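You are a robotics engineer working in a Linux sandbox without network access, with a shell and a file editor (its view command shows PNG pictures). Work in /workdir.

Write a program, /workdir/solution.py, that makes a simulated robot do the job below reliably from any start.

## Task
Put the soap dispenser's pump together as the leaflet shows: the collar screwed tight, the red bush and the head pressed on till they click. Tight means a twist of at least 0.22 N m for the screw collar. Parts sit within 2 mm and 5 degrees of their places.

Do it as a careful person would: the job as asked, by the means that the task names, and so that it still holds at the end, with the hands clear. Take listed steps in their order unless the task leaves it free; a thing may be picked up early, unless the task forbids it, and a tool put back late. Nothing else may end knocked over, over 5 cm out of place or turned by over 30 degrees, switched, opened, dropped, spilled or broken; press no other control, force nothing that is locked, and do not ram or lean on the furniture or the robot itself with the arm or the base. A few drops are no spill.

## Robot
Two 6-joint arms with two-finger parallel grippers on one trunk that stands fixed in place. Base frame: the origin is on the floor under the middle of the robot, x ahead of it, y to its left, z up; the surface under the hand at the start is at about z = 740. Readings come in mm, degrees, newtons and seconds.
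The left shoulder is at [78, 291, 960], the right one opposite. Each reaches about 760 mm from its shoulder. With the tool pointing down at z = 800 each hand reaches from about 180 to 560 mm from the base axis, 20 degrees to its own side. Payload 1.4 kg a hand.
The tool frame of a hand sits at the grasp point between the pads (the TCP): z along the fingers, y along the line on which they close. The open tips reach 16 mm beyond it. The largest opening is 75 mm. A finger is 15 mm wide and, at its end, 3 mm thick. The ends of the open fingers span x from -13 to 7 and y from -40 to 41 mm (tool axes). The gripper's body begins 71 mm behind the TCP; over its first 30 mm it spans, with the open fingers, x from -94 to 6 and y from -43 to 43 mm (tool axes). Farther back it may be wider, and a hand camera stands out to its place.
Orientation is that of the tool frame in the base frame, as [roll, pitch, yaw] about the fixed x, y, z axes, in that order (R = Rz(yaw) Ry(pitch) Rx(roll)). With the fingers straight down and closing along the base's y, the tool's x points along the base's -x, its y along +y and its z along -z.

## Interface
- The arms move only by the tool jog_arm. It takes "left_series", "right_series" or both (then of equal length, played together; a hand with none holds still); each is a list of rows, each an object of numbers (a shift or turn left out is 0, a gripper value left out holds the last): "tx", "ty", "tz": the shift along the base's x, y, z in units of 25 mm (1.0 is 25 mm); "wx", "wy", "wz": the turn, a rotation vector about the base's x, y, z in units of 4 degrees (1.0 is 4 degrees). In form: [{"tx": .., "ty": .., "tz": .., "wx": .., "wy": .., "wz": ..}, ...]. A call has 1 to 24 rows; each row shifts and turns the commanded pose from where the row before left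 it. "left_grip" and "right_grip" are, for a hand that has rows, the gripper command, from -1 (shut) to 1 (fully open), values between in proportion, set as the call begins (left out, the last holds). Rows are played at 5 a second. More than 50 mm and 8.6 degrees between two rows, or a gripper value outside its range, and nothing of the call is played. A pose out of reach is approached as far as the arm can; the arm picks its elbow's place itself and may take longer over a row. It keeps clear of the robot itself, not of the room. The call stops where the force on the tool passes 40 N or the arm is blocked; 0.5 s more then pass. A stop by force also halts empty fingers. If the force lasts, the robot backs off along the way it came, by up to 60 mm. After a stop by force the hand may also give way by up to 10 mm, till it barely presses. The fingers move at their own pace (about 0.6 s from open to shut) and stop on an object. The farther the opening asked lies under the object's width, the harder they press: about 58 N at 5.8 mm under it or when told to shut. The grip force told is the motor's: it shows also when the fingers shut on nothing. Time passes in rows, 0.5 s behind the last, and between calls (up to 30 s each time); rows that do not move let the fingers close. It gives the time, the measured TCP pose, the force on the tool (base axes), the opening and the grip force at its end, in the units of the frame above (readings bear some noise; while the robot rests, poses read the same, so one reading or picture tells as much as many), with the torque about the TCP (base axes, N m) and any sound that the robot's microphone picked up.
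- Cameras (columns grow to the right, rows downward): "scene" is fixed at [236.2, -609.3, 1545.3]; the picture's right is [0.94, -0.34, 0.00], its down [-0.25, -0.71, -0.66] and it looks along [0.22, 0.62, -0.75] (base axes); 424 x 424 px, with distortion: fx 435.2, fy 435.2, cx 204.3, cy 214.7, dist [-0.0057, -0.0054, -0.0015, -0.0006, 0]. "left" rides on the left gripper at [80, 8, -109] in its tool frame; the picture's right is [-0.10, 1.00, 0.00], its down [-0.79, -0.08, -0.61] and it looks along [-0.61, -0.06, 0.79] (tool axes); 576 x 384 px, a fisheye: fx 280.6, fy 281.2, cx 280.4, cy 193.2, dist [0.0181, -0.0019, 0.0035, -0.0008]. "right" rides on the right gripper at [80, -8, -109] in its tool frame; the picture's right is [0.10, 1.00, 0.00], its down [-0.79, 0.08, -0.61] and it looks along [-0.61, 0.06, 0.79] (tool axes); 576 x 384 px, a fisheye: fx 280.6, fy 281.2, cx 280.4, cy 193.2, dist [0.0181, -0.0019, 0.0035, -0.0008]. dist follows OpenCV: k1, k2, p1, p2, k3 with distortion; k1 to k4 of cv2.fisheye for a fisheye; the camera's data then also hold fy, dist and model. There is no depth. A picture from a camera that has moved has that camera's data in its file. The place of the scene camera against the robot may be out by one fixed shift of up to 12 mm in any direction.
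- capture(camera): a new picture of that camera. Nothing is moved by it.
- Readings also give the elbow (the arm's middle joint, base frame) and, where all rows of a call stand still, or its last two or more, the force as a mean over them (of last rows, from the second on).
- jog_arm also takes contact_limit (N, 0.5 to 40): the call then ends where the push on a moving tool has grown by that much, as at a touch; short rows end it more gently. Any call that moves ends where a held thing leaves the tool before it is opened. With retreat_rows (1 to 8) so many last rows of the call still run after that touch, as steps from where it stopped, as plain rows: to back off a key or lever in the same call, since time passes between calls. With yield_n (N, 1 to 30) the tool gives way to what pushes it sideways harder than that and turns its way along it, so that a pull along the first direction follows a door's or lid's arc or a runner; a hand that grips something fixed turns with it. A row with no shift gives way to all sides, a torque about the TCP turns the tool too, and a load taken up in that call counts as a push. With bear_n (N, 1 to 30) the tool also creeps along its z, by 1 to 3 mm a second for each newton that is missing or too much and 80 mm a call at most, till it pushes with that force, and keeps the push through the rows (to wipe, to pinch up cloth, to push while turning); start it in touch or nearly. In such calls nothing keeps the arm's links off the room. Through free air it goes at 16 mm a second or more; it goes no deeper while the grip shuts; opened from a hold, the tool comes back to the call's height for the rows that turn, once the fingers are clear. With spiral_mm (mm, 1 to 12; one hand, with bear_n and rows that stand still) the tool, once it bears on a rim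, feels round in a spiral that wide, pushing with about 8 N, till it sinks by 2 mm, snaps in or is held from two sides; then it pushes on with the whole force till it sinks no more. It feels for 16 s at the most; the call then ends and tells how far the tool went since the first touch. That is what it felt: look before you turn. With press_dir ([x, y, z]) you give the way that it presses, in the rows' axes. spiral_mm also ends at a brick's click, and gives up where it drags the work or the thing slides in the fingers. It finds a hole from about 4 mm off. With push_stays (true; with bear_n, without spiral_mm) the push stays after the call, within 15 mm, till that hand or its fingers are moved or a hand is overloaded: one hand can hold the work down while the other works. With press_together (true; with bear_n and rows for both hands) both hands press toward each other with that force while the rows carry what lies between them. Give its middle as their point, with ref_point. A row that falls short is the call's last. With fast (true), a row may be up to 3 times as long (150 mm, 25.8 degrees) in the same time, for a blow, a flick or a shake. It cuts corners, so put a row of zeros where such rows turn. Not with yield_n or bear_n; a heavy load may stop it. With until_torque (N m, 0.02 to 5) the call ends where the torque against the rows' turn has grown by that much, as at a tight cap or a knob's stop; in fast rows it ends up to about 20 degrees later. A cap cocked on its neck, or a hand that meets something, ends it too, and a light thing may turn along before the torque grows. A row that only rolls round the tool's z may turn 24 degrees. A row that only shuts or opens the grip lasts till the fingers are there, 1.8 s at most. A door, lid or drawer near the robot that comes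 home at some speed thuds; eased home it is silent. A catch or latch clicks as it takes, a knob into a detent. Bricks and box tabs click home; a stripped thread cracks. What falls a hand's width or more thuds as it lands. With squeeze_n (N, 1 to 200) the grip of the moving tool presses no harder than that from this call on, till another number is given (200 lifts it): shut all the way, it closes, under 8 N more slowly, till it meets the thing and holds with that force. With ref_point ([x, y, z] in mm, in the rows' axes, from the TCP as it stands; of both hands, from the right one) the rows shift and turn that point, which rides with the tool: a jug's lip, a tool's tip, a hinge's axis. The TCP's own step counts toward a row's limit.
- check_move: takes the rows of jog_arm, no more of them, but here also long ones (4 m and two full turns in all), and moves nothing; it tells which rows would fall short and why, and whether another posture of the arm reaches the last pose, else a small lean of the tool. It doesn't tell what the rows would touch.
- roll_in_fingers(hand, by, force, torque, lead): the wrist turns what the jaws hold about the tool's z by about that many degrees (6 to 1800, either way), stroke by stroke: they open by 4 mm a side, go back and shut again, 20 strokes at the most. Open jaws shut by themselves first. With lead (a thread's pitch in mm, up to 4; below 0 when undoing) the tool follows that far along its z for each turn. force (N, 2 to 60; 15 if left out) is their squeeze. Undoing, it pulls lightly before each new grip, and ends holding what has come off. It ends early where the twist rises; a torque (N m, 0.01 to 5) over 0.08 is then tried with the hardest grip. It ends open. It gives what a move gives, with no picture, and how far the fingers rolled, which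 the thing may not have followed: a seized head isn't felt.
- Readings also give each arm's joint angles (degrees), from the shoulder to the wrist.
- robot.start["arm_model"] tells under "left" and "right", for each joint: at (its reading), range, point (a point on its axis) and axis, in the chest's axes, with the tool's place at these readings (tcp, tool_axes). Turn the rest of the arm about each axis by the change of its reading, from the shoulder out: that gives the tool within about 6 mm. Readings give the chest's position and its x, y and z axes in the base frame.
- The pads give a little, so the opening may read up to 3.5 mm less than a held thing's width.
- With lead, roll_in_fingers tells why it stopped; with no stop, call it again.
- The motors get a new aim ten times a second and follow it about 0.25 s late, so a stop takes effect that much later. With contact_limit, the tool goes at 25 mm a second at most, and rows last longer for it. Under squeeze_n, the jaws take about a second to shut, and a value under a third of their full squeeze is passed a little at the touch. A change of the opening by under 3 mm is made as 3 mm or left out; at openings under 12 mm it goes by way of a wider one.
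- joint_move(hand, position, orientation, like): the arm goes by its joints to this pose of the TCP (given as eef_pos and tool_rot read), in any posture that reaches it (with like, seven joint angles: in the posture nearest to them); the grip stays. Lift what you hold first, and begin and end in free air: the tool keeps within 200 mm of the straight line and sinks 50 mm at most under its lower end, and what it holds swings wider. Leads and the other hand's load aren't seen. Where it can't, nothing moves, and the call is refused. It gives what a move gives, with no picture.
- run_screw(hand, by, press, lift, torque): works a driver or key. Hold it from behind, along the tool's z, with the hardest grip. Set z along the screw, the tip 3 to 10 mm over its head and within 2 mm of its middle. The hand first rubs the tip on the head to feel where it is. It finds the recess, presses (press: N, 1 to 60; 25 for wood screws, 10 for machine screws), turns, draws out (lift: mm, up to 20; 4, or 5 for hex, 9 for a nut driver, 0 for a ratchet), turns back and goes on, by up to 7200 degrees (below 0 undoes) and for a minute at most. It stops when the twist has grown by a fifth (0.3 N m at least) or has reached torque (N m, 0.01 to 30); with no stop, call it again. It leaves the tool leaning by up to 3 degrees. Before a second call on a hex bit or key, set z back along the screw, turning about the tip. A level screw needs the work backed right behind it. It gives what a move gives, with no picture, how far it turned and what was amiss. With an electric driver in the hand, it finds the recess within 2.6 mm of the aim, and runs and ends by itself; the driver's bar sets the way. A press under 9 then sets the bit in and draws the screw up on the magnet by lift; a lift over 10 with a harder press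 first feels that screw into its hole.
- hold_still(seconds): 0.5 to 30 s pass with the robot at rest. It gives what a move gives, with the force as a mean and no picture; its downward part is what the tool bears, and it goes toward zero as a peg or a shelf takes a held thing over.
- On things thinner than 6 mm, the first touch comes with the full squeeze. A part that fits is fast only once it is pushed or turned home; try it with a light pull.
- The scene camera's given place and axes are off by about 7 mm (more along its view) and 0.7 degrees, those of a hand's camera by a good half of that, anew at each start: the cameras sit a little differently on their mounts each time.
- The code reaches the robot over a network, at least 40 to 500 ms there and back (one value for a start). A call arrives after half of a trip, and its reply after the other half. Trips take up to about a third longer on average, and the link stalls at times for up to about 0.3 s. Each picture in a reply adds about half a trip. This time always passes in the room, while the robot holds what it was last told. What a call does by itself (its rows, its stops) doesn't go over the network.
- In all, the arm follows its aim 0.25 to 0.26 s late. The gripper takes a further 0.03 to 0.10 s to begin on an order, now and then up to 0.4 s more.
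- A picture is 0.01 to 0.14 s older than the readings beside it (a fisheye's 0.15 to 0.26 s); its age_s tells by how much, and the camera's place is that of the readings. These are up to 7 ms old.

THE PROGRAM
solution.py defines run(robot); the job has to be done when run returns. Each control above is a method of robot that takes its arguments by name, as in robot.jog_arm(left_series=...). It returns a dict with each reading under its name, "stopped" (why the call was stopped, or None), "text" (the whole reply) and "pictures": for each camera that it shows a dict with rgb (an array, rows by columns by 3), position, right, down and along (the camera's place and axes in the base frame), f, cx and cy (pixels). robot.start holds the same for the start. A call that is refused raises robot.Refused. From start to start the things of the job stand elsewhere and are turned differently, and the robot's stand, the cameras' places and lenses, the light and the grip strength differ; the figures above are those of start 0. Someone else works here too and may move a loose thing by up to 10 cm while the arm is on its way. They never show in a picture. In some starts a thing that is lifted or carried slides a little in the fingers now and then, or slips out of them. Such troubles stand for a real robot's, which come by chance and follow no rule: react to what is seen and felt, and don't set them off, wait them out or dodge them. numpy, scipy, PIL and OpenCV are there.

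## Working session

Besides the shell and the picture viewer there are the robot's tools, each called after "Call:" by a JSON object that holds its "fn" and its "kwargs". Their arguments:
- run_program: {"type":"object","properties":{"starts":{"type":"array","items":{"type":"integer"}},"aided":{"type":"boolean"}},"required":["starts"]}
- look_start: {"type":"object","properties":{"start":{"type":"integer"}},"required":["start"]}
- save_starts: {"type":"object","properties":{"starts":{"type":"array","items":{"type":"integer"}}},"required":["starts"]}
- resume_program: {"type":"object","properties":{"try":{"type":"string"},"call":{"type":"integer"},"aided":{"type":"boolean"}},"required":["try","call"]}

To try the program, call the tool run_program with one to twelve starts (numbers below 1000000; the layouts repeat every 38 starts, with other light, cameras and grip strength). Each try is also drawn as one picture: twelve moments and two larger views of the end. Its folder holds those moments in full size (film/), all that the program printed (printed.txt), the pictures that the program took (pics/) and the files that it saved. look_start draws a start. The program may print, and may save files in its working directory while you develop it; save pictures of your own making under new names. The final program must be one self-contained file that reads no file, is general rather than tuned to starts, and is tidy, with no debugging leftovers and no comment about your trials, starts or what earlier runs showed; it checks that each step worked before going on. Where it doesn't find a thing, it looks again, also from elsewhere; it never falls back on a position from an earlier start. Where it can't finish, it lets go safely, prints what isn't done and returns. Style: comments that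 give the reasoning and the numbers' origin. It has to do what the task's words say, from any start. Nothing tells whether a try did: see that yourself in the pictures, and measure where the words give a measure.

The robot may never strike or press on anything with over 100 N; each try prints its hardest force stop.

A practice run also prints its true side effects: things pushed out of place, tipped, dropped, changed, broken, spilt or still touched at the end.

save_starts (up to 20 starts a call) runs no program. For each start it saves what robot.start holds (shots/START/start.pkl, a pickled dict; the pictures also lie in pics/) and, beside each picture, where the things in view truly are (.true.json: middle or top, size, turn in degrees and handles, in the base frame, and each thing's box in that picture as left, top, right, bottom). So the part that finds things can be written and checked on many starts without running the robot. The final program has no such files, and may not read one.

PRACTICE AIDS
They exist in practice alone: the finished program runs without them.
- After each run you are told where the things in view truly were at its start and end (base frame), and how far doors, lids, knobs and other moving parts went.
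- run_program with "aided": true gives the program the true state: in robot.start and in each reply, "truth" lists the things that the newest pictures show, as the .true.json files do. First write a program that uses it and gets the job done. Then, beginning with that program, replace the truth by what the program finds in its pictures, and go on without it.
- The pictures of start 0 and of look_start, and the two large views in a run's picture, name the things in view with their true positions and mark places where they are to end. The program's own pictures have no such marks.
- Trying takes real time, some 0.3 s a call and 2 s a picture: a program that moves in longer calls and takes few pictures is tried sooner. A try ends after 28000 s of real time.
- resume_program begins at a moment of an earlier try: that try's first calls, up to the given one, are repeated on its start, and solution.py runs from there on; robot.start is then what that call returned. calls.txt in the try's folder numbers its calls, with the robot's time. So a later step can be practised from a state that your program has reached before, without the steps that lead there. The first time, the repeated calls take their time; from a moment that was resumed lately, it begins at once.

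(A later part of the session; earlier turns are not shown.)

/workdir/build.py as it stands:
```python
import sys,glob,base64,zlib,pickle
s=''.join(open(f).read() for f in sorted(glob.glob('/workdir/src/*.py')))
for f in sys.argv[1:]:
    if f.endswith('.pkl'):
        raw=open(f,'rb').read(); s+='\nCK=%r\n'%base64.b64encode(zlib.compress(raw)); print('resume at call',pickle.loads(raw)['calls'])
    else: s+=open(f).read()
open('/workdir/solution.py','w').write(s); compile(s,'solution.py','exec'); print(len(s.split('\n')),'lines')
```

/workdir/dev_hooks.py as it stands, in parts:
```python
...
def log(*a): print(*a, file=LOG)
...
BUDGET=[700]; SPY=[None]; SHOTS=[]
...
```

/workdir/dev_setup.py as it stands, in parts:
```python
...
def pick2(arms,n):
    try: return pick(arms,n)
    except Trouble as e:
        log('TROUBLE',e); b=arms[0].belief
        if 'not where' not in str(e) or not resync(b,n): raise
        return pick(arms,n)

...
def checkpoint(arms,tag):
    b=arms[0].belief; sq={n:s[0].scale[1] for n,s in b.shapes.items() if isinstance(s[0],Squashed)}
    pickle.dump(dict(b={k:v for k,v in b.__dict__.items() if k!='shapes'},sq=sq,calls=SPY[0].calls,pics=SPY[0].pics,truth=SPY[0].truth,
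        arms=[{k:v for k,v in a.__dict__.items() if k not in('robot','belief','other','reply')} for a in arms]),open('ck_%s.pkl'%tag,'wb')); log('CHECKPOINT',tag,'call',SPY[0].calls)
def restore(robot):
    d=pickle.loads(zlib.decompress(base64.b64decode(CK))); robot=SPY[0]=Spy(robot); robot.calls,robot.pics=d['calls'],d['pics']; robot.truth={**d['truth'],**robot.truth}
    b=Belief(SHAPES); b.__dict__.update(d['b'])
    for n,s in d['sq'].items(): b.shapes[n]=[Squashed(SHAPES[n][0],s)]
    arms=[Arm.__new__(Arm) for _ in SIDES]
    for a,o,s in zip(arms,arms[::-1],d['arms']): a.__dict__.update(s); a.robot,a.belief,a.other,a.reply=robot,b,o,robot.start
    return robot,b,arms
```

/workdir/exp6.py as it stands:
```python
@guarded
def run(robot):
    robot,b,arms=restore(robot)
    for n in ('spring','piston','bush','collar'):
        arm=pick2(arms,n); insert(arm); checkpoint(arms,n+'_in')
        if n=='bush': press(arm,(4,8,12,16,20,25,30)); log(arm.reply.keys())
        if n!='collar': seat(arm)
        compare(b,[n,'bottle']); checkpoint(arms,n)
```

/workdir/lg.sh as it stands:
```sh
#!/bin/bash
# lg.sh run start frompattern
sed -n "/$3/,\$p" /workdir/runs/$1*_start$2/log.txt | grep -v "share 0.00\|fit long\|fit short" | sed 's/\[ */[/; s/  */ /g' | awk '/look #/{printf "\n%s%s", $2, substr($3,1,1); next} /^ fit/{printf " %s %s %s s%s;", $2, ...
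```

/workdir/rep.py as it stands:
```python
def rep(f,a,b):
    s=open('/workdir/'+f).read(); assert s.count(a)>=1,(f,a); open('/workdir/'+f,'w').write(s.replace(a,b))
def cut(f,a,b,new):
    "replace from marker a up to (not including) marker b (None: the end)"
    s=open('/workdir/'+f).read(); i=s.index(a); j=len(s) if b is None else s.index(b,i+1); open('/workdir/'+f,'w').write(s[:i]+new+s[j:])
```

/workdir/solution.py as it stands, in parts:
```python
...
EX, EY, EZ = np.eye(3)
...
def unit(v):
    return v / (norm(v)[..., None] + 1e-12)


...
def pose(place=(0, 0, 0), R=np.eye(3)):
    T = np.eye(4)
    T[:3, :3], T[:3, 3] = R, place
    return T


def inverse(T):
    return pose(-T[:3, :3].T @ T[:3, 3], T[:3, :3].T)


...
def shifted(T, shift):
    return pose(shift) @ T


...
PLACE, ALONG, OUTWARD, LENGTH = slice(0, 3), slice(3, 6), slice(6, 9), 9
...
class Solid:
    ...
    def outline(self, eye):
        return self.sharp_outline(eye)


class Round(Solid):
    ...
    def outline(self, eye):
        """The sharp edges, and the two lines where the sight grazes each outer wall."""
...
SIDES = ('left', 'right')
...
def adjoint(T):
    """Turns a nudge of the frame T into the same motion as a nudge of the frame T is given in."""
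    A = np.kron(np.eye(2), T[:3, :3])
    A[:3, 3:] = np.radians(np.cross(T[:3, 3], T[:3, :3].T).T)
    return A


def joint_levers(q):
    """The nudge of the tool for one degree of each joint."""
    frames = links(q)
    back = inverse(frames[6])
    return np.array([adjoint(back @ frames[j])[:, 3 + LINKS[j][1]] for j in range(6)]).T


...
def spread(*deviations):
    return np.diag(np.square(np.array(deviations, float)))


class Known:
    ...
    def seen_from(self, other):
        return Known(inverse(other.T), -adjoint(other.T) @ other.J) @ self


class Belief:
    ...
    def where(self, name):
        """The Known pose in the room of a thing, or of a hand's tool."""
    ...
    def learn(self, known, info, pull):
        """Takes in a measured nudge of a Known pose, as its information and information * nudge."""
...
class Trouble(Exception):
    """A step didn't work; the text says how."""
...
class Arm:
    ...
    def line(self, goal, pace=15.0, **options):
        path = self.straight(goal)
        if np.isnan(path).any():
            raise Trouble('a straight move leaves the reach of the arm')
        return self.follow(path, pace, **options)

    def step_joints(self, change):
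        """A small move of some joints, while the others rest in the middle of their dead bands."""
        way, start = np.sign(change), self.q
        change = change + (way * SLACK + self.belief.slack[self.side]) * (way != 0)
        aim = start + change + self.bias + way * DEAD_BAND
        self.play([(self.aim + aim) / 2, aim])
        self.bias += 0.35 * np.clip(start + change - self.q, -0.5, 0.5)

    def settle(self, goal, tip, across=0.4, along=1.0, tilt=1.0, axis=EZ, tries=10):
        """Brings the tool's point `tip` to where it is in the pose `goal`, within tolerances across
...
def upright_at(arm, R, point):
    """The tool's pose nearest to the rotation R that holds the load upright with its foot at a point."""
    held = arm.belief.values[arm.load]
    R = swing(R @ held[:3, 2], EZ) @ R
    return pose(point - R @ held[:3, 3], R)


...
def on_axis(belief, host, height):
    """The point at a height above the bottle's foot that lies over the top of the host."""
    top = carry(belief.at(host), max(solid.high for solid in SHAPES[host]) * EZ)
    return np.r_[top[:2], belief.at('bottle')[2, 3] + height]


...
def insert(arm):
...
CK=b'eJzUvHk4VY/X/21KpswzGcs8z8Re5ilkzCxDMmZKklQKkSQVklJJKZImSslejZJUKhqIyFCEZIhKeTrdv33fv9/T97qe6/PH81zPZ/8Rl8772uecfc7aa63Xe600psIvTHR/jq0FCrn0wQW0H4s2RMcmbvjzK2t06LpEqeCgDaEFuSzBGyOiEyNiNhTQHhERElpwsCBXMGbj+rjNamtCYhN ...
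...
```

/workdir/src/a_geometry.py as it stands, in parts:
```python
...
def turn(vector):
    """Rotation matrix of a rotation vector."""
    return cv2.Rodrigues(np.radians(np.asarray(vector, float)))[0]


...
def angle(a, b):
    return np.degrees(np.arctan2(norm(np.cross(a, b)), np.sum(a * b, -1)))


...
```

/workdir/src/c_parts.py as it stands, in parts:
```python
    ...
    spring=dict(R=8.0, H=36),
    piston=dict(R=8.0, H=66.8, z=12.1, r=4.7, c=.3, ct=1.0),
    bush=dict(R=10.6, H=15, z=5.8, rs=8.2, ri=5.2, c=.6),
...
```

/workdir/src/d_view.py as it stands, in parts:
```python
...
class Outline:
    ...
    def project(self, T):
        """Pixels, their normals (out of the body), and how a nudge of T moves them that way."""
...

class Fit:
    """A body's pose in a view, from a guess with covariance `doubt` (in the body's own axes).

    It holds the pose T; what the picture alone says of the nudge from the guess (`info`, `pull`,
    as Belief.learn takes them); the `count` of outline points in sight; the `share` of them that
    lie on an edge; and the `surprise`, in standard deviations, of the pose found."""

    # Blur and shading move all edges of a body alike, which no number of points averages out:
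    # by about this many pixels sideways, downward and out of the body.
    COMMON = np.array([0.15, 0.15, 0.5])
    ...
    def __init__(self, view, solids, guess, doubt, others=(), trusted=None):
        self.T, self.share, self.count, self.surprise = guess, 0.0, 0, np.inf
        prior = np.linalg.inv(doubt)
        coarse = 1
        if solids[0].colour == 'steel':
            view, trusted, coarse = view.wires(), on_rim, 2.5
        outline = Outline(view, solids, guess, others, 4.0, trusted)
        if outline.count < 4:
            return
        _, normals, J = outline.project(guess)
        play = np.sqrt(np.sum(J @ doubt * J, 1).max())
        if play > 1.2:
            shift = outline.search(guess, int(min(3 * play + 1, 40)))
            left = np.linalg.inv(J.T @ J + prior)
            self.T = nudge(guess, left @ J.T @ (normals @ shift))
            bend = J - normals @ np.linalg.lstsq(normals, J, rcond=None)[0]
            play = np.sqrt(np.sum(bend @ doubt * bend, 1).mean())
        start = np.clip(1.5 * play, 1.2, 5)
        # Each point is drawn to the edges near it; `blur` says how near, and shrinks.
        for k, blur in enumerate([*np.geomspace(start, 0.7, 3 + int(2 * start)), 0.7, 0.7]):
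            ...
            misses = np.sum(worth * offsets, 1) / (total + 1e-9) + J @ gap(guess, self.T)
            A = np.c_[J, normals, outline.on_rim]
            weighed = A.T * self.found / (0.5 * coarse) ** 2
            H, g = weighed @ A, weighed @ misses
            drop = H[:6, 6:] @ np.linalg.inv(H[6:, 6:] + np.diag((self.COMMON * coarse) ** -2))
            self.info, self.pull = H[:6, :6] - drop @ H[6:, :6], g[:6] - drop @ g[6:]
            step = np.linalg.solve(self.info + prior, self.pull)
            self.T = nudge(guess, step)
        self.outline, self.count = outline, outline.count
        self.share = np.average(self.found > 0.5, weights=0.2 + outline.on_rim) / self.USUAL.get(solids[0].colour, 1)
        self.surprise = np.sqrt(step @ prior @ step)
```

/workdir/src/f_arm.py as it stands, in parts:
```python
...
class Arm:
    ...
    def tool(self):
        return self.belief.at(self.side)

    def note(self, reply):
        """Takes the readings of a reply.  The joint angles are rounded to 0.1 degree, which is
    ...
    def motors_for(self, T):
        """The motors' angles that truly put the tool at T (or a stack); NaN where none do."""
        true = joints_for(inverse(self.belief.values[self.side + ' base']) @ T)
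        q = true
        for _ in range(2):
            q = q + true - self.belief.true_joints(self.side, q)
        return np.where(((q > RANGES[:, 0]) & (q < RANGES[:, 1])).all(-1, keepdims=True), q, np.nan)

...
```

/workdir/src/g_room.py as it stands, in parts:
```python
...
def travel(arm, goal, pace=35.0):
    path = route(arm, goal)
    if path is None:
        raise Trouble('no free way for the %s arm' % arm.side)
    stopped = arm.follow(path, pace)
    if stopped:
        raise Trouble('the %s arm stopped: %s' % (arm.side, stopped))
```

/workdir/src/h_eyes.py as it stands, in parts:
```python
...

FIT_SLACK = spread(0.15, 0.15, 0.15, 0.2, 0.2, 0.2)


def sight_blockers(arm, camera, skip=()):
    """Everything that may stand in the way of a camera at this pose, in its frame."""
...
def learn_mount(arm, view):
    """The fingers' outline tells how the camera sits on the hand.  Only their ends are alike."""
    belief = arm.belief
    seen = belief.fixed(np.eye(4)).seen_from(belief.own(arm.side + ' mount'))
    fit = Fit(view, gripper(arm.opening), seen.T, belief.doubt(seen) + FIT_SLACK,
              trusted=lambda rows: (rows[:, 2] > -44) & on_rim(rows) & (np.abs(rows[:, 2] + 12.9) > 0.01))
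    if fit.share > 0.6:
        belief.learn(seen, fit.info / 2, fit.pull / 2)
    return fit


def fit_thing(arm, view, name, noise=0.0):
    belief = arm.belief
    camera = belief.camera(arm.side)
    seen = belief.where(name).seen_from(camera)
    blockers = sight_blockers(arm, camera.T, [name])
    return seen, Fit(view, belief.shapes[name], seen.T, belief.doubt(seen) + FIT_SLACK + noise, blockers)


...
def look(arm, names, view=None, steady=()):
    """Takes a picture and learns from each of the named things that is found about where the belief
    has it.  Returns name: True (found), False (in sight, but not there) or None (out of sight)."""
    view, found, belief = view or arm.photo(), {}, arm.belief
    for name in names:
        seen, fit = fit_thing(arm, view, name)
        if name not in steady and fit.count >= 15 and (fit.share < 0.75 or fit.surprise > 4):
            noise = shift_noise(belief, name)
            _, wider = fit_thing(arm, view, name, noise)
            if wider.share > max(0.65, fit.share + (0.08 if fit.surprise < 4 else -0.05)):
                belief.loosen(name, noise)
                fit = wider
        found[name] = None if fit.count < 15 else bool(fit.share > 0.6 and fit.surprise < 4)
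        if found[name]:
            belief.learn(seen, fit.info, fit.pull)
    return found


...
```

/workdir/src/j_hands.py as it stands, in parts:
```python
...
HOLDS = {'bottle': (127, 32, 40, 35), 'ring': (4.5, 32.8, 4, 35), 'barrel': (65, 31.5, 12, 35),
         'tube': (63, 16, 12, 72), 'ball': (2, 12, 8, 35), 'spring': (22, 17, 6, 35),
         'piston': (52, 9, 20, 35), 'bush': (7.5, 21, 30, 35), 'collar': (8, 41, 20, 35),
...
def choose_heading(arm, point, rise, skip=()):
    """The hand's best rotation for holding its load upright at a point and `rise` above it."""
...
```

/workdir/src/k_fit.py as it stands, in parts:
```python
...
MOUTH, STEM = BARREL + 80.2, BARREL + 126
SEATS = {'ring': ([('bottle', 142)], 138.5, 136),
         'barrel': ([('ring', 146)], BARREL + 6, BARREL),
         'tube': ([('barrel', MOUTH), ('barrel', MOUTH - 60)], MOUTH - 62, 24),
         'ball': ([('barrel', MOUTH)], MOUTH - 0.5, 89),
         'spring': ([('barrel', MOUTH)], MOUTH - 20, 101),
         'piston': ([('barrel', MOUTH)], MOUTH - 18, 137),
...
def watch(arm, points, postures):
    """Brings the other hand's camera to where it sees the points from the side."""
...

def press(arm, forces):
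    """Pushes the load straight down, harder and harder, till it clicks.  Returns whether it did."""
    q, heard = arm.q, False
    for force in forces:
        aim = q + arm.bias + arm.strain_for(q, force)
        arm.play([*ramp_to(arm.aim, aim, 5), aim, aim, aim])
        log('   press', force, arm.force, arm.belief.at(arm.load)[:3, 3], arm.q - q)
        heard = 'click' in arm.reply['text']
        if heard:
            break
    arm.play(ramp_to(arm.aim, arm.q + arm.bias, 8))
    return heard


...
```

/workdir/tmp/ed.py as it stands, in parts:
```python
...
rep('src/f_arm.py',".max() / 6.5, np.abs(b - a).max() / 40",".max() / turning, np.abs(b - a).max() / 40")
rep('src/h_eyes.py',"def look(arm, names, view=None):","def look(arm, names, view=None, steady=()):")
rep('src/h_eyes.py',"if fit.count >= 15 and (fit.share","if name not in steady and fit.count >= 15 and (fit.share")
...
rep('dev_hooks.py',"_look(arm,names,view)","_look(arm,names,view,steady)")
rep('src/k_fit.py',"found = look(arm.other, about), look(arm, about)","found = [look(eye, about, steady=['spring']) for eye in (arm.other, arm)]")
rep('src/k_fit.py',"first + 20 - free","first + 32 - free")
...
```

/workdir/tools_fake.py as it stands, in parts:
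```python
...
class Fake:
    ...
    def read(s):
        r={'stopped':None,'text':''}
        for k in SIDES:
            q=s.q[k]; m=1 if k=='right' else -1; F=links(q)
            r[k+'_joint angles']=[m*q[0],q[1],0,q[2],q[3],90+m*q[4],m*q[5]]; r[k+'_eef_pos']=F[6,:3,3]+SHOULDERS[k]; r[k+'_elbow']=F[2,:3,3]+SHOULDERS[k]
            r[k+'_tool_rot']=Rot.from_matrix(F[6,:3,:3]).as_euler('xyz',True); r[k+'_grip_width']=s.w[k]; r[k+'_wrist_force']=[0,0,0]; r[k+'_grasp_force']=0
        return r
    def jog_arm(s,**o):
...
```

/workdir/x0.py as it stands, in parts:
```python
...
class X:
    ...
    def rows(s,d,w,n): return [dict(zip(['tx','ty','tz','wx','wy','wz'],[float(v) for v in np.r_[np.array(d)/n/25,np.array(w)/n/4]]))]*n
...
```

```bash
cd /workdir && cat rep.py && python3 - <<'E'
from rep import *
f='src/d_view.py'
rep(f,'''class Fit:
    """A body's pose''','''def misfit(solid, points, eye):
    """How far errors of the model, blur and shading may lead a fit astray, as a covariance in the
    body's own axes.  A round body is symmetric about the plane through its axis and the eye, so
    they mostly act within that plane."""
    if not isinstance(solid, Round):
        return spread(0.15, 0.15, 0.15, 0.1, 0.1, 0.1)
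    middle = points[:, 2].mean() * EZ
    sight = eye - middle
    side, none = unit(np.cross(EZ, sight)), np.zeros(3)
    modes = np.array([np.r_[0.35 * EZ, none], np.r_[0.012 * sight, none], np.r_[none, 1.0 * side],
                      np.r_[0.1 * side, none], np.r_[none, 0.3 * unit(sight)]]) @ adjoint(pose(middle)).T
    return modes.T @ modes


class Fit:
    """A body's pose''')
rep(f,'''        prior = np.linalg.inv(doubt)
        coarse = 1
''','''        coarse = 1
''')
rep(f,'''        _, normals, J = outline.project(guess)
        play = np.sqrt(np.sum(J @ doubt * J, 1).max())
''','''        slack = misfit(solids[0], outline.rows[:, PLACE], inverse(guess)[:3, 3]) * coarse ** 2
        doubt = doubt + slack + spread(0.05, 0.05, 0.05, 0.05, 0.05, 0.05)
        prior = np.linalg.inv(doubt)
        _, normals, J = outline.project(guess)
        play = np.sqrt(np.sum(J @ doubt * J, 1).max())
''')
rep(f,'''        self.outline, self.count = outline, outline.count
''','''        discount = np.linalg.inv(np.eye(6) + self.info @ slack)
        self.info, self.pull = discount @ self.info, discount @ self.pull
        self.outline, self.count = outline, outline.count
''')
f='src/h_eyes.py'
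rep(f,'''FIT_SLACK = spread(0.15, 0.15, 0.15, 0.2, 0.2, 0.2)


''','')
rep(f,"belief.doubt(seen) + FIT_SLACK,\n","belief.doubt(seen),\n")
rep(f,"belief.learn(seen, fit.info / 2, fit.pull / 2)","belief.learn(seen, fit.info, fit.pull)")
rep(f,"belief.doubt(seen) + FIT_SLACK + noise","belief.doubt(seen) + noise")
open('build.py','w').write('''import sys,glob,base64,zlib,pickle
s=''.join(open(f).read() for f in sorted(glob.glob('/workdir/src/*.py')))+('\\nCK=[]\\n' if sys.argv[1:] else '')
for f in sys.argv[1:]:
    if f.endswith('.pkl'):
        raw=open(f,'rb').read(); s+='\\nCK.append(%r)\\n'%base64.b64encode(zlib.compress(raw)); print(f,'resume at call',pickle.loads(raw)['calls'])
    else: s+=open(f).read()
open('/workdir/solution.py','w').write(s); compile(s,'solution.py','exec'); print(len(s.split('\\n')),'lines')
''')
rep('dev_setup.py',"d=pickle.loads(zlib.decompress(base64.b64decode(CK)));","d=min([pickle.loads(zlib.decompress(base64.b64decode(c))) for c in CK],key=lambda d:sum(abs(d['b']['motors'][s][1]-robot.start[s+'_joint angles'][1])+abs(d['b']['motors'][s][2]-robot.start[s+'_joint angles'][3]) for s in SIDES));")
E
cat > exp7.py <<'E'
def scan(arm,R,host,height):
    b,name=arm.belief,arm.load; foot=b.values[name][:3,3]
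    ahead=unit(-R[:,0]*[1,1,0]); side=np.cross(EZ,ahead); H=np.array([ahead,side,EZ])
    def hop(off):
        goal=upright_at(arm,R,on_axis(b,host,height)+off[0]*ahead+off[1]*side)
        way = goal[:3, :3] @ (adjoint(pose(-foot)) @ joint_levers(arm.q)[:, 1])[:3]
        ok = arm.settle(shifted(goal, 2.5 * way / way[2]), foot, across=0.3, along=1.0, tilt=1.0, axis=unit(way))
        p0=b.at(name)[:3,3]-on_axis(b,host,height); q0=arm.q
        arm.step_joints(np.eye(6)[1]*(p0[2]+3)/-way[2]); p1=b.at(name)[:3,3]-on_axis(b,host,height)
        at=p0+(p1-p0)*p0[2]/(p0[2]-p1[2])
        log('hop',off,'at',(H@at)[:2],'end',H@p1,'IN' if p1[2]<-1.7 else '--')
        arm.step_joints(np.eye(6)[1]*(p1[2]-2.5)/-way[2])
        return p1[2]<-1.7
    ins=[x for x in (0,.6,-.6,1.2,-1.2,1.8,-1.8,2.4,-2.4) if hop((x,0))]
    x=float(np.mean(ins)) if ins else 0
    for y in (.6,-.6,1.2,-1.2,1.8,-1.8): hop((x,y))
    for eye in (arm.other,arm): look(eye,[name,host],steady=['spring'])
    hop((0,0))
def enter(arm, R, host, height, depth=3.0):
    belief, name = arm.belief, arm.load
    about = [name, host]
    for lead in (7, 3):
        found = [look(eye, about, steady=['spring']) for eye in (arm.other, arm)]
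        if lead > 3:
            arm.line(upright_at(arm, R, on_axis(belief, host, height + 3)), 6)
    rel = belief.where(name).seen_from(belief.where(host)); log('sd', np.sqrt(np.diag(belief.doubt(rel))))
    checkpoint([arm,arm.other] if arm.side=='left' else [arm.other,arm],'over')
    scan(arm,R,host,height); raise Trouble('end')
@guarded
def run(robot):
    robot,b,arms=restore(robot)
    arm=pick2(arms,'spring'); insert(arm)
E
python3 build.py dev_hooks.py dev_setup.py runs/020_start16/ck_ball.pkl runs/020_start4/ck_ball.pkl exp7.py
```

```text
def rep(f,a,b):
    s=open('/workdir/'+f).read(); assert s.count(a)>=1,(f,a); open('/workdir/'+f,'w').write(s.replace(a,b))
def cut(f,a,b,new):
    "replace from marker a up to (not including) marker b (None: the end)"
    s=open('/workdir/'+f).read(); i=s.index(a); j=len(s) if b is None else s.index(b,i+1); open('/workdir/'+f,'w').write(s[:i]+new+s[j:])
runs/020_start16/ck_ball.pkl resume at call 167
runs/020_start4/ck_ball.pkl resume at call 206
1618 lines
```

Call:
{"fn": "resume_program", "kwargs": {"try": "020_start16", "call": 167, "aided": true}}

```text
start 16: the program ran to its end; ended at 403 s after 137 calls; force stops 0; side effects: pump spring is still touched; picture: runs/025_start16/film.png
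truly, at the start (base frame, mm): soap dispenser middle [532.0, 15.0, 811.0], turned -86.0 degrees; seal ring middle [415.0, -35.0, 745.0], turned -110.0 degrees; pump barrel middle [460.0, 367.0, 780.0], turned 98.0 degrees; dip tube middle [460.0, -398.0, 789.0], turned -90.0 degrees; valve ball middle [367.0, 272.0, 746.0], turned 18.0 degrees; pump spring middle [534.0, -378.0, 758.0], turned -132.0 degrees; pump piston middle [461.0, -334.0, 785.0], turned -90.0 degrees; guide bush middle [366.0, -207.0, 747.0], turned -112.0 degrees; screw collar middle [498.0, -209.0, 763.0], turned 11.0 degrees; pump head middle [378.0, 24.0, 753.0], turned -91.0 degrees; drying board middle [455.0, 200.0, 771.0], turned -90.0 degrees; drying board middle [461.0, -270.0, 777.0], turned -90.0 degrees
truly, at the end (base frame, mm): soap dispenser middle [309.0, -12.0, 811.0], turned -74.0 degrees; seal ring middle [308.0, -12.0, 881.0], turned -96.0 degrees; pump barrel middle [308.0, -12.0, 858.0], turned 23.0 degrees; pump spring middle [307.0, -12.0, 914.0], turned -70.0 degrees; pump piston middle [460.0, -334.0, 785.0], turned -90.0 degrees; guide bush middle [366.0, -207.0, 747.0], turned -112.0 degrees; screw collar middle [498.0, -209.0, 763.0], turned 11.0 degrees; pump head middle [378.0, 24.0, 753.0], turned -91.0 degrees; drying board middle [455.0, 200.0, 771.0], turned -90.0 degrees; drying board middle [461.0, -270.0, 777.0], turned -90.0 degrees
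FAILED ^^^^^^^^^^^^^^^^^^^^^^^^^^^^^^^^^
  File "solution.py", line 1613, in enter
    scan(arm,R,host,height); raise Trouble('end')
                             ^^^^^^^^^^^^^^^^^^^^
<run_path>.Trouble: end
```

Call:
{"fn": "resume_program", "kwargs": {"try": "020_start4", "call": 206, "aided": true}}

```text
start 4: the program ran to its end; ended at 460 s after 123 calls; force stops 0; side effects: pump spring is still touched; picture: runs/026_start4/film.png
truly, at the start (base frame, mm): soap dispenser middle [516.0, -29.0, 811.0], turned 96.0 degrees; seal ring middle [569.0, -213.0, 745.0], turned 28.0 degrees; pump barrel middle [554.0, 174.0, 780.0], turned 119.0 degrees; dip tube middle [448.0, -413.0, 789.0], turned -83.0 degrees; valve ball middle [354.0, 80.0, 746.0], turned 103.0 degrees; pump spring middle [379.0, -86.0, 758.0], turned -132.0 degrees; pump piston middle [441.0, -350.0, 785.0], turned -83.0 degrees; guide bush middle [436.0, 31.0, 747.0], turned 68.0 degrees; screw collar middle [559.0, -126.0, 751.0], turned -116.0 degrees; pump head middle [478.0, 106.0, 765.0], turned 52.0 degrees; drying board middle [434.0, -286.0, 777.0], turned -83.0 degrees; drying board middle [436.0, 173.0, 771.0], turned -88.0 degrees
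truly, at the end (base frame, mm): soap dispenser middle [338.0, -13.0, 811.0], turned 108.0 degrees; seal ring middle [338.0, -12.0, 881.0], turned 55.0 degrees; pump barrel middle [338.0, -12.0, 858.0], turned 88.0 degrees; pump spring middle [338.0, -12.0, 914.0], turned -124.0 degrees; pump piston middle [441.0, -350.0, 785.0], turned -83.0 degrees; guide bush middle [436.0, 31.0, 747.0], turned 68.0 degrees; screw collar middle [559.0, -126.0, 751.0], turned -116.0 degrees; pump head middle [478.0, 106.0, 765.0], turned 52.0 degrees; drying board middle [436.0, 173.0, 771.0], turned -88.0 degrees; drying board middle [434.0, -286.0, 777.0], turned -83.0 degrees; leaflet middle [734.0, -112.0, 873.0], turned -85.0 degrees
FAILED ^^^^^^^^^^^^^^^^^^^^^^^^^^^^^^^^^
  File "solution.py", line 1613, in enter
    scan(arm,R,host,height); raise Trouble('end')
                             ^^^^^^^^^^^^^^^^^^^^
<run_path>.Trouble: end
```

```bash
cd /workdir; ./lg.sh 025 16 "^pick" | grep -v "^ *File\|^ *\^\|^ *~"; ./lg.sh 026 4 "^pick" | grep -v "^ *File\|^ *\^\|^ *~"
```

```text
pick spring right opening 31 pitch 10
#61r spring 65 1.38 s1.5;
#62r spring 78 1.49 s0.8;
#63r spring 85 1.46 s1.2;
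 at grip True [-0.44 0.16 -0.48 0.07 0.26 0.31]
 shut 16.0 6.5
#64r spring 87 1.33 s0.7;
 in hand [0.21 -0.83 -0.44 -0.48 0.33 -0.11] 16.0
#65r spring 87 0.99 s0.5;
#66l spring 45 0.80 s0.9; barrel 115 0.93 s1.3;
#67r spring 89 0.76 s0.6; barrel 191 0.94 s1.1;
#68l spring 45 0.62 s1.5; barrel 99 0.92 s1.4;
#69r spring 89 0.67 s0.3; barrel 192 0.96 s1.0;
sd [0.31 0.37 0.4 0.84 0.65 6.57]
CHECKPOINT over call 188
hop (0, 0) at [0.22 0.01] end [-0.01 -0.04 -1.49] --
hop (0.6, 0) at [0.46 0.21] end [ 0.35 0.2 -0.68] --
hop (-0.6, 0) at [-0.95 -0.22] end [-1.03 -0.24 -0.31] --
hop (1.2, 0) at [0.74 0.12] end [ 0.66 0.12 -0.33] --
hop (-1.2, 0) at [-2.74 0.03] end [-2.68 0.03 0.22] --
hop (1.8, 0) at [1.87 0.08] end [ 1.77 0.06 -1.19] --
hop (-1.8, 0) at [-1.49 -0.08] end [-1.5 -0.08 0.16] --
hop (2.4, 0) at [2.72 0.16] end [ 2.77 0.11 -0.76] --
hop (-2.4, 0) at [-2.37 0.07] end [-2.4 0.09 -0.18] --
hop (0, 0.6) at [0.18 0.51] end [ 0.01 0.5 -1. ] --
hop (0, -0.6) at [-0.16 -0.61] end [-0.48 -0.65 -1.32] --
hop (0, 1.2) at [0.16 1.35] end [-0.06 1.3 -0.84] --
hop (0, -1.2) at [0.31 -1.18] end [ 0.13 -1.3 -1.34] --
hop (0, 1.8) at [0.36 1.68] end [0.36 1.69 0.6 ] --
hop (0, -1.8) at [0.33 -1.71] end [ 0.39 -1.72 -0.43] --
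#70l spring 41 0.49 s0.7; barrel 98 0.65 s3.9; barrel* 123 0.96 s2.2;
#71r spring 73 0.90 s0.7; barrel 202 0.96 s2.6;
hop (0, 0) at [0.37 0.03] end [-0.09 -0.02 -2.16] IN
Traceback (most recent call last):
<run_path>.Trouble: end

time 108.16076803207397 calls 304 cpu 6.437968113


pick spring right opening 31 pitch 20
#65r spring 71 1.32 s2.1; bottle 388 0.99 s2.9;
#66r spring 82 1.37 s0.7; bottle 368 0.96 s1.8;
#67r spring 88 1.55 s1.7;
 at grip True [0.03 0.8 0.46 0.11 -0.05 -0.11]
 shut 15.9 6.2
#68r spring 92 1.30 s0.6;
 in hand [-1.99 0.56 1.96 0.14 0.28 0.05] 15.9
#69r spring 92 1.13 s1.1;
#70l spring 41 1.61 s1.1; barrel 135 0.99 s2.7;
#71r spring 92 1.04 s0.6; barrel 187 0.94 s1.7;
#72l spring 44 1.18 s1.1; barrel 135 0.99 s0.9;
#73r spring 93 0.92 s0.5; barrel 184 0.92 s0.6;
sd [0.36 0.25 0.38 0.45 0.82 6.34]
CHECKPOINT over call 225
hop (0, 0) at [0.22 0.19] end [ 0.34 0.19 -1.8 ] IN
hop (0.6, 0) at [0.12 -0.06] end [ 0.15 -0.05 0.08] --
hop (-0.6, 0) at [0.23 0.17] end [ 0.33 0.18 -0.53] --
hop (1.2, 0) at [1.84 0.04] end [1.75 0.03 0.34] --
hop (-1.2, 0) at [-0.29 0.12] end [-0.33 0.12 0.13] --
hop (1.8, 0) at [2.05 0.26] end [ 1.99 0.25 -0.62] --
hop (-1.8, 0) at [-1.53 0.12] end [-1.62 0.11 -1.07] --
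hop (2.4, 0) at [2.36 0.07] end [ 2.32 0.03 -0.8 ] --
hop (-2.4, 0) at [-2.3 0.3] end [-2.45 0.27 -1.27] --
hop (0.0, 0.6) at [-0.34 0.56] end [-0.53 0.54 -0.85] --
hop (0.0, -0.6) at [-0.22 -0.67] end [-0.67 -0.74 -1.41] --
hop (0.0, 1.2) at [0.96 1.42] end [ 0.86 1.4 -1.91] IN
hop (0.0, -1.2) at [0.25 -1.34] end [ 0.23 -1.36 -0.16] --
hop (0.0, 1.8) at [0.43 2.02] end [ 0.42 2.01 -0.42] --
hop (0.0, -1.8) at [0.37 -1.62] end [ 0.27 -1.61 -1.28] --
#74l spring 38 0.95 s1.7; barrel 116 0.89 s5.4; barrel* 116 0.99 s2.5;
#75r spring 92 0.63 s0.9; barrel 191 0.95 s3.4;
hop (0, 0) at [0.1 0.19] end [-0.14 0.07 -2.36] IN
Traceback (most recent call last):
<run_path>.Trouble: end

time 100.17747592926025 calls 329 cpu 7.556463877
```

```bash
cd /workdir && cat > exp7.py <<'E'
def trial(arm,R,host,height,off,how):
    b,name=arm.belief,arm.load; foot=b.values[name][:3,3]
    ahead=unit(-R[:,0]*[1,1,0]); side=np.cross(EZ,ahead); H=np.array([ahead,side,EZ])
    rel=lambda:H@(b.at(name)[:3,3]-on_axis(b,host,height))
    at=lambda x,y,z,RR=None:upright_at(arm,R,on_axis(b,host,height+z)+(off[0]+x)*ahead+(off[1]+y)*side)
    arm.line(at(0,0,6),6)
    for eye in (arm.other,arm): look(eye,[name,host],steady=['spring'])
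    c0=SPY[0].calls; goal=at(0,0,0)
    levers=lambda:goal[:3,:3]@(adjoint(pose(-foot))@joint_levers(arm.q))[:3]
    way=levers()[:,1]
    if how in 'ABC':
        ok=arm.settle(shifted(goal,4*way/way[2]),foot,across=0.35,along=2.0,tilt=1.0,axis=unit(way))
        log('  settled',ok,SPY[0].calls-c0,rel())
        arm.step_joints(np.eye(6)[1]*(rel()[2]+(5 if how!='C' else 0))/-way[2]); log('  dipped',rel(),arm.force)
    if how=='B' and rel()[2]>-3:
        aim=arm.aim.copy(); inv=np.linalg.inv(levers()[:2,3:5])
        for r0 in (2,5):
            aims=[aim+np.r_[0,0,0,inv@((r0+3*k/22)*np.array([np.cos(k*.6),np.sin(k*.6)])),0] for k in range(22)]
            arm.play(aims+[aim,aim]); log('  wiggled',r0,rel(),arm.force)
            if rel()[2]<-3: break
    if how=='C':
        arm.note(arm.robot.jog_arm(**{arm.side+'_series':[{'tx':0}]*2},bear_n=2,spiral_mm=4,press_dir=[0,0,-1])); arm.aim=arm.q+arm.bias; log('  spiral',rel(),arm.force,arm.reply['text'][:300].replace('\n','/'))
    if how=='D':
        def tilted(x,z,t):
            p=on_axis(b,host,height+z)+(off[0]+x)*ahead+off[1]*side
            return pose(p)@pose(R=turn(-t*side))@pose(-p)@at(x,0,z)
        # the top leans back, so the near edge is low
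        arm.line(tilted(2.5,6,15),6); arm.settle(tilted(2.5,4,15),foot,across=.7,along=1,tilt=3); log('  tilted',rel())
        for x,z,t in ((2.5,-.5,15),(-3,-3,15),(-3,-5,3)):
            arm.line(tilted(x,z,t),2,free=False); log('  swept',rel(),arm.force)
    z=rel()[2]
    if z>-9: arm.line(upright_at(arm,R,on_axis(b,host,height+min(z,0)-6)),3,free=False) if z<-2.5 else None
    log('RESULT',how,off,rel(),'IN' if rel()[2]<-5 else '--',SPY[0].calls-c0)
    arm.line(shifted(arm.tool,(8-rel()[2])*EZ),5,free=False)
@guarded
def run(robot):
    robot,b,arms=restore(robot); BUDGET[0]=1500
    arm=[a for a in arms if a.load][0]; R=arm.tool[:3,:3]
    for how in HOW:
        for off in ((0,0),(1.5,0),(-1.5,0),(0,1.5),(0,-1.5)): trial(arm,R,'barrel',MOUTH,off,how)
HOW='BDC'
E
python3 build.py dev_hooks.py dev_setup.py runs/025_start16/ck_over.pkl runs/026_start4/ck_over.pkl exp7.py
```

```text
runs/025_start16/ck_over.pkl resume at call 188
runs/026_start4/ck_over.pkl resume at call 225
1627 lines
```

Call:
{"fn": "resume_program", "kwargs": {"try": "025_start16", "call": 188, "aided": true}}

```text
start 16: the program ran to its end; ended at 565 s after 180 calls; force stops 0; side effects: pump spring is still touched; picture: runs/027_start16/film.png
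truly, at the start (base frame, mm): soap dispenser middle [532.0, 15.0, 811.0], turned -86.0 degrees; seal ring middle [415.0, -35.0, 745.0], turned -110.0 degrees; pump barrel middle [460.0, 367.0, 780.0], turned 98.0 degrees; dip tube middle [460.0, -398.0, 789.0], turned -90.0 degrees; valve ball middle [367.0, 272.0, 746.0], turned 18.0 degrees; pump spring middle [534.0, -378.0, 758.0], turned -132.0 degrees; pump piston middle [461.0, -334.0, 785.0], turned -90.0 degrees; guide bush middle [366.0, -207.0, 747.0], turned -112.0 degrees; screw collar middle [498.0, -209.0, 763.0], turned 11.0 degrees; pump head middle [378.0, 24.0, 753.0], turned -91.0 degrees; drying board middle [455.0, 200.0, 771.0], turned -90.0 degrees; drying board middle [461.0, -270.0, 777.0], turned -90.0 degrees
truly, at the end (base frame, mm): soap dispenser middle [309.0, -11.0, 811.0], turned -75.0 degrees; seal ring middle [309.0, -10.0, 881.0], turned -105.0 degrees; pump barrel middle [309.0, -10.0, 858.0], turned 0.0 degrees; pump spring middle [306.0, -6.0, 935.0], turned -86.0 degrees; pump piston middle [460.0, -334.0, 785.0], turned -90.0 degrees; guide bush middle [366.0, -207.0, 747.0], turned -112.0 degrees; screw collar middle [498.0, -209.0, 763.0], turned 11.0 degrees; pump head middle [378.0, 24.0, 753.0], turned -91.0 degrees; drying board middle [455.0, 200.0, 771.0], turned -90.0 degrees; drying board middle [461.0, -270.0, 777.0], turned -90.0 degrees
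```

```bash
cd /workdir && grep -v "fit \|look #" runs/027_start16/log.txt | sed 's/\[ */[/g; s/  */ /g' | cut -c1-260
```

```text
 settled True 2 [0.73 0. 3.55]
 dipped [0.32 0.01 -2.86] [-2.6 -3.2 -0.9]
 wiggled 2 [-0.15 -0.64 -4.29] [-1.8 -0.9 -0.4]
RESULT B (0, 0) [-0.58 -1.05 -10.87] IN 5
 settled True 5 [2.09 0.24 3.43]
 dipped [1.2 -0.09 -3.58] [0.9 2.6 0.8]
RESULT B (1.5, 0) [-0.75 -0.29 -11.79] IN 7
 settled True 3 [-1.06 0.17 4.89]
 dipped [-1.81 0.16 -4.63] [-2.7 -2.8 -1.2]
RESULT B (-1.5, 0) [-0.8 -0.4 -12.87] IN 5
 settled True 5 [0.98 1.7 4.62]
 dipped [0.67 1.6 -0.41] [-3.4 -4.5 0.7]
 wiggled 2 [1.44 2.1 -1.01] [-0.7 -0.8 2.9]
 wiggled 5 [1.34 1.68 -6.17] [0.9 0.8 1.3]
RESULT B (0, 1.5) [0.68 0.36 -15.61] IN 9
 settled True 5 [0.41 -1.65 3.73]
 dipped [0.3 -1.8 -1.64] [-0.1 -0.6 0.6]
 wiggled 2 [1.11 -2. -1.78] [0.6 0.9 3.2]
 wiggled 5 [0.73 -2.28 -4.95] [-0.9 0.9 0.2]
RESULT B (0, -1.5) [0.4 -0.07 -13.03] IN 9
 tilted [2.07 0.21 3.94]
 swept [2.12 -0.78 -1.67] [1.2 0.5 0.9]
 swept [-1.83 -0.52 -3.45] [1.6 1.4 1. ]
 swept [-1.61 0.36 -4.24] [-1.6 -2.2 -0.5]
RESULT D (0, 0) [1.49 0.31 -8.89] IN 6
 tilted [3.73 0.21 3.24]
 swept [3.1 -0.24 0.38] [1.2 2. 0.8]
 swept [-1.29 -0.33 -2.62] [3.2 4.1 0.9]
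 swept [-1.68 -0.06 -3.8 ] [-2. -3.5 -0.8]
RESULT D (1.5, 0) [0.18 0.37 -7.7 ] IN 15
 tilted [0.47 -0.4 4.61]
 swept [0.75 -1.41 0.3 ] [0.8 1.1 0.8]
 swept [-2.65 -1.48 -1.57] [2.6 2.2 0.9]
 swept [-2.57 -0.59 -3.08] [-2.8 -1.2 -2.1]
RESULT D (-1.5, 0) [0.7 0.14 -7.35] IN 8
 tilted [2.31 0.57 3.66]
 swept [3.59 0.46 -0.62] [1.2 0.6 0.5]
 swept [0.54 0.42 -4.32] [2.4 2.1 0.1]
 swept [2.47 1.17 -3.38] [-1.9 -1.5 -1.3]
RESULT D (0, 1.5) [4.02 0.62 -5.39] IN 15
 tilted [2.16 -1.33 3.54]
 swept [1.36 -1.02 -1.55] [0.2 0. 1.4]
 swept [-0.27 -0.78 -3.09] [1.9 2.1 0. ]
 swept [1.72 -1.15 -2.26] [-2.2 -1.6 -1.7]
RESULT D (0, -1.5) [1.72 -1.15 -2.26] -- 6
 settled False 10 [1.2 0.24 3.47]
 dipped [0.55 0.18 0.72] [0. -0.3 0.2]
 spiral [-2.84 -0.13 -22.56] [-0.3 -0.11 4.13] t: 478.6/left_eef_pos: [167.1, 7.8, 949.0]/left_tool_rot: [178.3, 36.9, 84.5]/left_wrist_force: [-0.6, -0.7, -0.7]/left_mean force: [0.14, -0.27, 0.07]/left_moment: [0.01, 0.02, 0.06]/left_grip_width: 20.5/left_gr
RESULT C (0, 0) [-2.84 -0.13 -22.56] IN 12
 settled True 7 [2.28 0.1 3.56]
 dipped [1.71 0.28 2.04] [-1.4 -1.3 0.5]
 ! 341 jog_arm stopped in row 2 (right hand): it sank and bears again, or is held from two sides; the commanded pose is now the measured one | right joints allow a turn about the tool's z of: [120.0, -40.0] / the right tool went since the first touch: [1.4, 1.
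 spiral [3.86 0.22 -7.71] [-0.83 -1.48 3.73] t: 498.3/left_eef_pos: [167.1, 7.8, 949.0]/left_tool_rot: [178.3, 36.9, 84.5]/left_wrist_force: [-0.2, -0.4, 0.7]/left_mean force: [0.14, -0.27, 0.04]/left_moment: [0.0, -0.03, -0.02]/left_grip_width: 20.5/left_gras
RESULT C (1.5, 0) [4.67 0.63 -8.36] IN 10
 settled True 3 [-0.94 0.16 3.06]
 dipped [-1.74 0.12 1.25] [-2.4 -2.3 0.5]
 ! 351 jog_arm stopped in row 2 (right hand): it sank and bears again, or is held from two sides; the commanded pose is now the measured one | right joints allow a turn about the tool's z of: [120.0, -40.0] / the right tool went since the first touch: [0.8, 1.
 spiral [1.27 0.57 -15.29] [0.32 0.48 3.73] t: 517.8/left_eef_pos: [167.1, 7.8, 949.0]/left_tool_rot: [178.3, 36.9, 84.5]/left_wrist_force: [-0.3, 0.2, 0.0]/left_mean force: [0.04, -0.05, -0.01]/left_moment: [0.01, 0.04, -0.04]/left_grip_width: 20.5/left_grasp
RESULT C (-1.5, 0) [1.27 0.57 -15.29] IN 5
 settled True 3 [0.53 1.67 4.18]
 dipped [0.04 1.6 -0.19] [0.4 -0.1 -0.3]
 ! 360 jog_arm stopped in row 2 (right hand): it sank and bears again, or is held from two sides; the commanded pose is now the measured one | right joints allow a turn about the tool's z of: [110.0, -40.0] / the right tool went since the first touch: [1.2, 1.
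 spiral [1.52 1.34 -20.79] [-0.12 -0.11 3.87] t: 536.9/left_eef_pos: [167.1, 7.8, 949.0]/left_tool_rot: [178.3, 36.9, 84.5]/left_wrist_force: [0.2, 0.0, -0.3]/left_mean force: [0.0, -0.1, -0.01]/left_moment: [0.0, -0.04, -0.02]/left_grip_width: 20.5/left_grasp
RESULT C (0, 1.5) [1.52 1.34 -20.79] IN 5
 settled True 1 [0.59 -1.18 4.61]
 dipped [0.87 -1.26 0.86] [0.1 0.1 0.9]
 spiral [4.33 1.12 -22.67] [0.04 -0.29 4.16] t: 562.1/left_eef_pos: [167.1, 7.8, 949.0]/left_tool_rot: [178.3, 36.9, 84.5]/left_wrist_force: [-0.7, -0.1, 0.0]/left_mean force: [0.0, 0.03, 0.0]/left_moment: [0.01, -0.01, 0.01]/left_grip_width: 20.5/left_grasp_f
RESULT C (0, -1.5) [4.33 1.12 -22.67] IN 3
time 303.3297610282898 calls 368 cpu 9.254694377
```

```bash
cd /workdir
python3 - <<'E'
from rep import *
f='src/k_fit.py'
cut(f,'def enter(','def press(','''def foot_levers(arm):
    """How far the load's foot moves in the room for one degree of each joint."""
    foot = arm.belief.values[arm.load][:3, 3]
    return arm.tool[:3, :3] @ (adjoint(pose(-foot)) @ joint_levers(arm.q))[:3]


def foot_height(arm):
    return arm.belief.at(arm.load)[2, 3] - arm.belief.at('bottle')[2, 3]


def wiggle(arm, radius):
    """Draws the load twice round a spiral while it bears lightly on a rim, so that it finds the
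    hole.  The wrist gives 5 mm to a newton, so the load's own circles are much smaller."""
    aim, steps = arm.aim, np.arange(22)
    spiral = (radius + steps[:, None] / 7) * np.c_[np.cos(0.6 * steps), np.sin(0.6 * steps)]
    aims = np.tile(aim, (24, 1))
    aims[:22, 3:5] += spiral @ np.linalg.inv(foot_levers(arm)[:2, 3:5]).T
    arm.play(aims)


def sight(arm, host):
    """Looks at the load and its host with both cameras."""
    about = [arm.load, host]
    found = [look(eye, about, steady=['spring']) for eye in (arm.other, arm)]
    for name in about:
        if not any(f[name] for f in found):
            raise Trouble('the %s is not to be seen in its place' % name)


def enter(arm, R, host, rim, depth):
    """Lines the load up just over a rim, by both cameras, and dips it in."""
    belief, name = arm.belief, arm.load
    for _ in range(3):
        for height in (rim + 8, rim + 4):
            arm.line(upright_at(arm, R, on_axis(belief, host, height)), 6, free=False)
            sight(arm, host)
        # The shoulder alone takes it down, as every joint that moves adds to the scatter.
        way = foot_levers(arm)[:, 1]
        goal = upright_at(arm, R, on_axis(belief, host, rim) + 4 * way / way[2])
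        ok = arm.settle(goal, belief.values[name][:3, 3], across=0.4, along=1.8, tilt=1.0, axis=unit(way))
        log('   lined up', ok, belief.at(name)[:3, 3] - on_axis(belief, host, rim), 'tilt %.1f' % angle(belief.at(name)[:3, 2], EZ))
        arm.step_joints(np.eye(6)[1] * (rim - depth - 1.5 - foot_height(arm)) / way[2])
        for radius in (2, 5, 5, None):
            log('   dipped', belief.at(name)[:3, 3] - on_axis(belief, host, rim), arm.force)
            if foot_height(arm) < rim - 0.7 * depth:
                return
            if radius:
                wiggle(arm, radius)
    raise Trouble('the %s does not go into the %s' % (name, host))


def lower(arm, R, host, height):
    """Takes the load straight down, in steps so short that a snag pushes with a few newtons only."""
    belief, snags = arm.belief, 0
    for step in (6, 9, 12) + (15,) * 7:
        before = foot_height(arm)
        if before < height + 2.5:
            return
        aim = max(before - step, height)
        arm.line(upright_at(arm, R, on_axis(belief, host, aim)), 5, free=False)
        log('   lower', belief.at(arm.load)[:3, 3] - on_axis(belief, host, aim), arm.force)
        if foot_height(arm) > aim + 3:
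            snags += 1
            if snags > 2:
                break
            wiggle(arm, 2)
    raise Trouble('the %s is stuck' % arm.load)


def insert(arm):
    belief, name = arm.belief, arm.load
    rims, free, _ = SEATS[name]
    (host, first), (_, last) = rims[0], rims[-1]
    R = choose_heading(arm, on_axis(belief, host, free), first + 32 - free, [name, *SEATS, 'bottle'])
    postures = arm.motors_for(np.array([upright_at(arm, R, on_axis(belief, host, h)) for h in (first + 32, last, free)]))
    watch(arm, [on_axis(belief, host, h) for h in (min(first, MOUTH) - 25, first, first + 20)], postures)
    travel(arm, postures[0])
    look(arm, [name])
    for host, rim in rims:
        if rim < first:
            lower(arm, R, host, rim + 8)
        enter(arm, R, host, rim, min(4.5, rim - free))
    lower(arm, R, host, free)
    log('   in', belief.at(name)[:3, 3] - on_axis(belief, host, free), arm.force)
    look(arm.other, [name], steady=['spring'])
    return R


''')
rep('src/c_parts.py','piston=dict(R=8.0','piston=dict(R=8.25')
rep('src/j_hands.py',"'spring': (22, 17, 6, 35)","'spring': (22, 17, 12, 35)")
E
python3 build.py dev_hooks.py dev_setup.py runs/020_start16/ck_ball.pkl runs/020_start4/ck_ball.pkl exp6.py
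```

```text
runs/020_start16/ck_ball.pkl resume at call 167
runs/020_start4/ck_ball.pkl resume at call 206
1627 lines
```

Call:
{"fn": "resume_program", "kwargs": {"try": "020_start16", "call": 167, "aided": true}}

```text
start 16: the program ran to its end; ended at 397 s after 114 calls; force stops 0; side effects: none; picture: runs/028_start16/film.png
truly, at the start (base frame, mm): soap dispenser middle [532.0, 15.0, 811.0], turned -86.0 degrees; seal ring middle [415.0, -35.0, 745.0], turned -110.0 degrees; pump barrel middle [460.0, 367.0, 780.0], turned 98.0 degrees; dip tube middle [460.0, -398.0, 789.0], turned -90.0 degrees; valve ball middle [367.0, 272.0, 746.0], turned 18.0 degrees; pump spring middle [534.0, -378.0, 758.0], turned -132.0 degrees; pump piston middle [461.0, -334.0, 785.0], turned -90.0 degrees; guide bush middle [366.0, -207.0, 747.0], turned -112.0 degrees; screw collar middle [498.0, -209.0, 763.0], turned 11.0 degrees; pump head middle [378.0, 24.0, 753.0], turned -91.0 degrees; drying board middle [455.0, 200.0, 771.0], turned -90.0 degrees; drying board middle [461.0, -270.0, 777.0], turned -90.0 degrees
truly, at the end (base frame, mm): soap dispenser middle [309.0, -12.0, 811.0], turned -74.0 degrees; seal ring middle [309.0, -13.0, 881.0], turned -101.0 degrees; pump barrel middle [309.0, -13.0, 858.0], turned 16.0 degrees; pump piston middle [309.0, -13.0, 903.0], turned -46.0 degrees; guide bush middle [309.0, -13.0, 900.0], turned -73.0 degrees; screw collar middle [498.0, -209.0, 763.0], turned 11.0 degrees; pump head middle [378.0, 24.0, 753.0], turned -91.0 degrees; drying board middle [455.0, 200.0, 771.0], turned -90.0 degrees; drying board middle [461.0, -270.0, 777.0], turned -90.0 degrees
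FAILED k
    travel(arm, above)
    ~~~~~~^^^^^^^^^^^^
  File "solution.py", line 1072, in travel
    raise Trouble('no free way for the %s arm' % arm.side)
<run_path>.Trouble: no free way for the right arm
```

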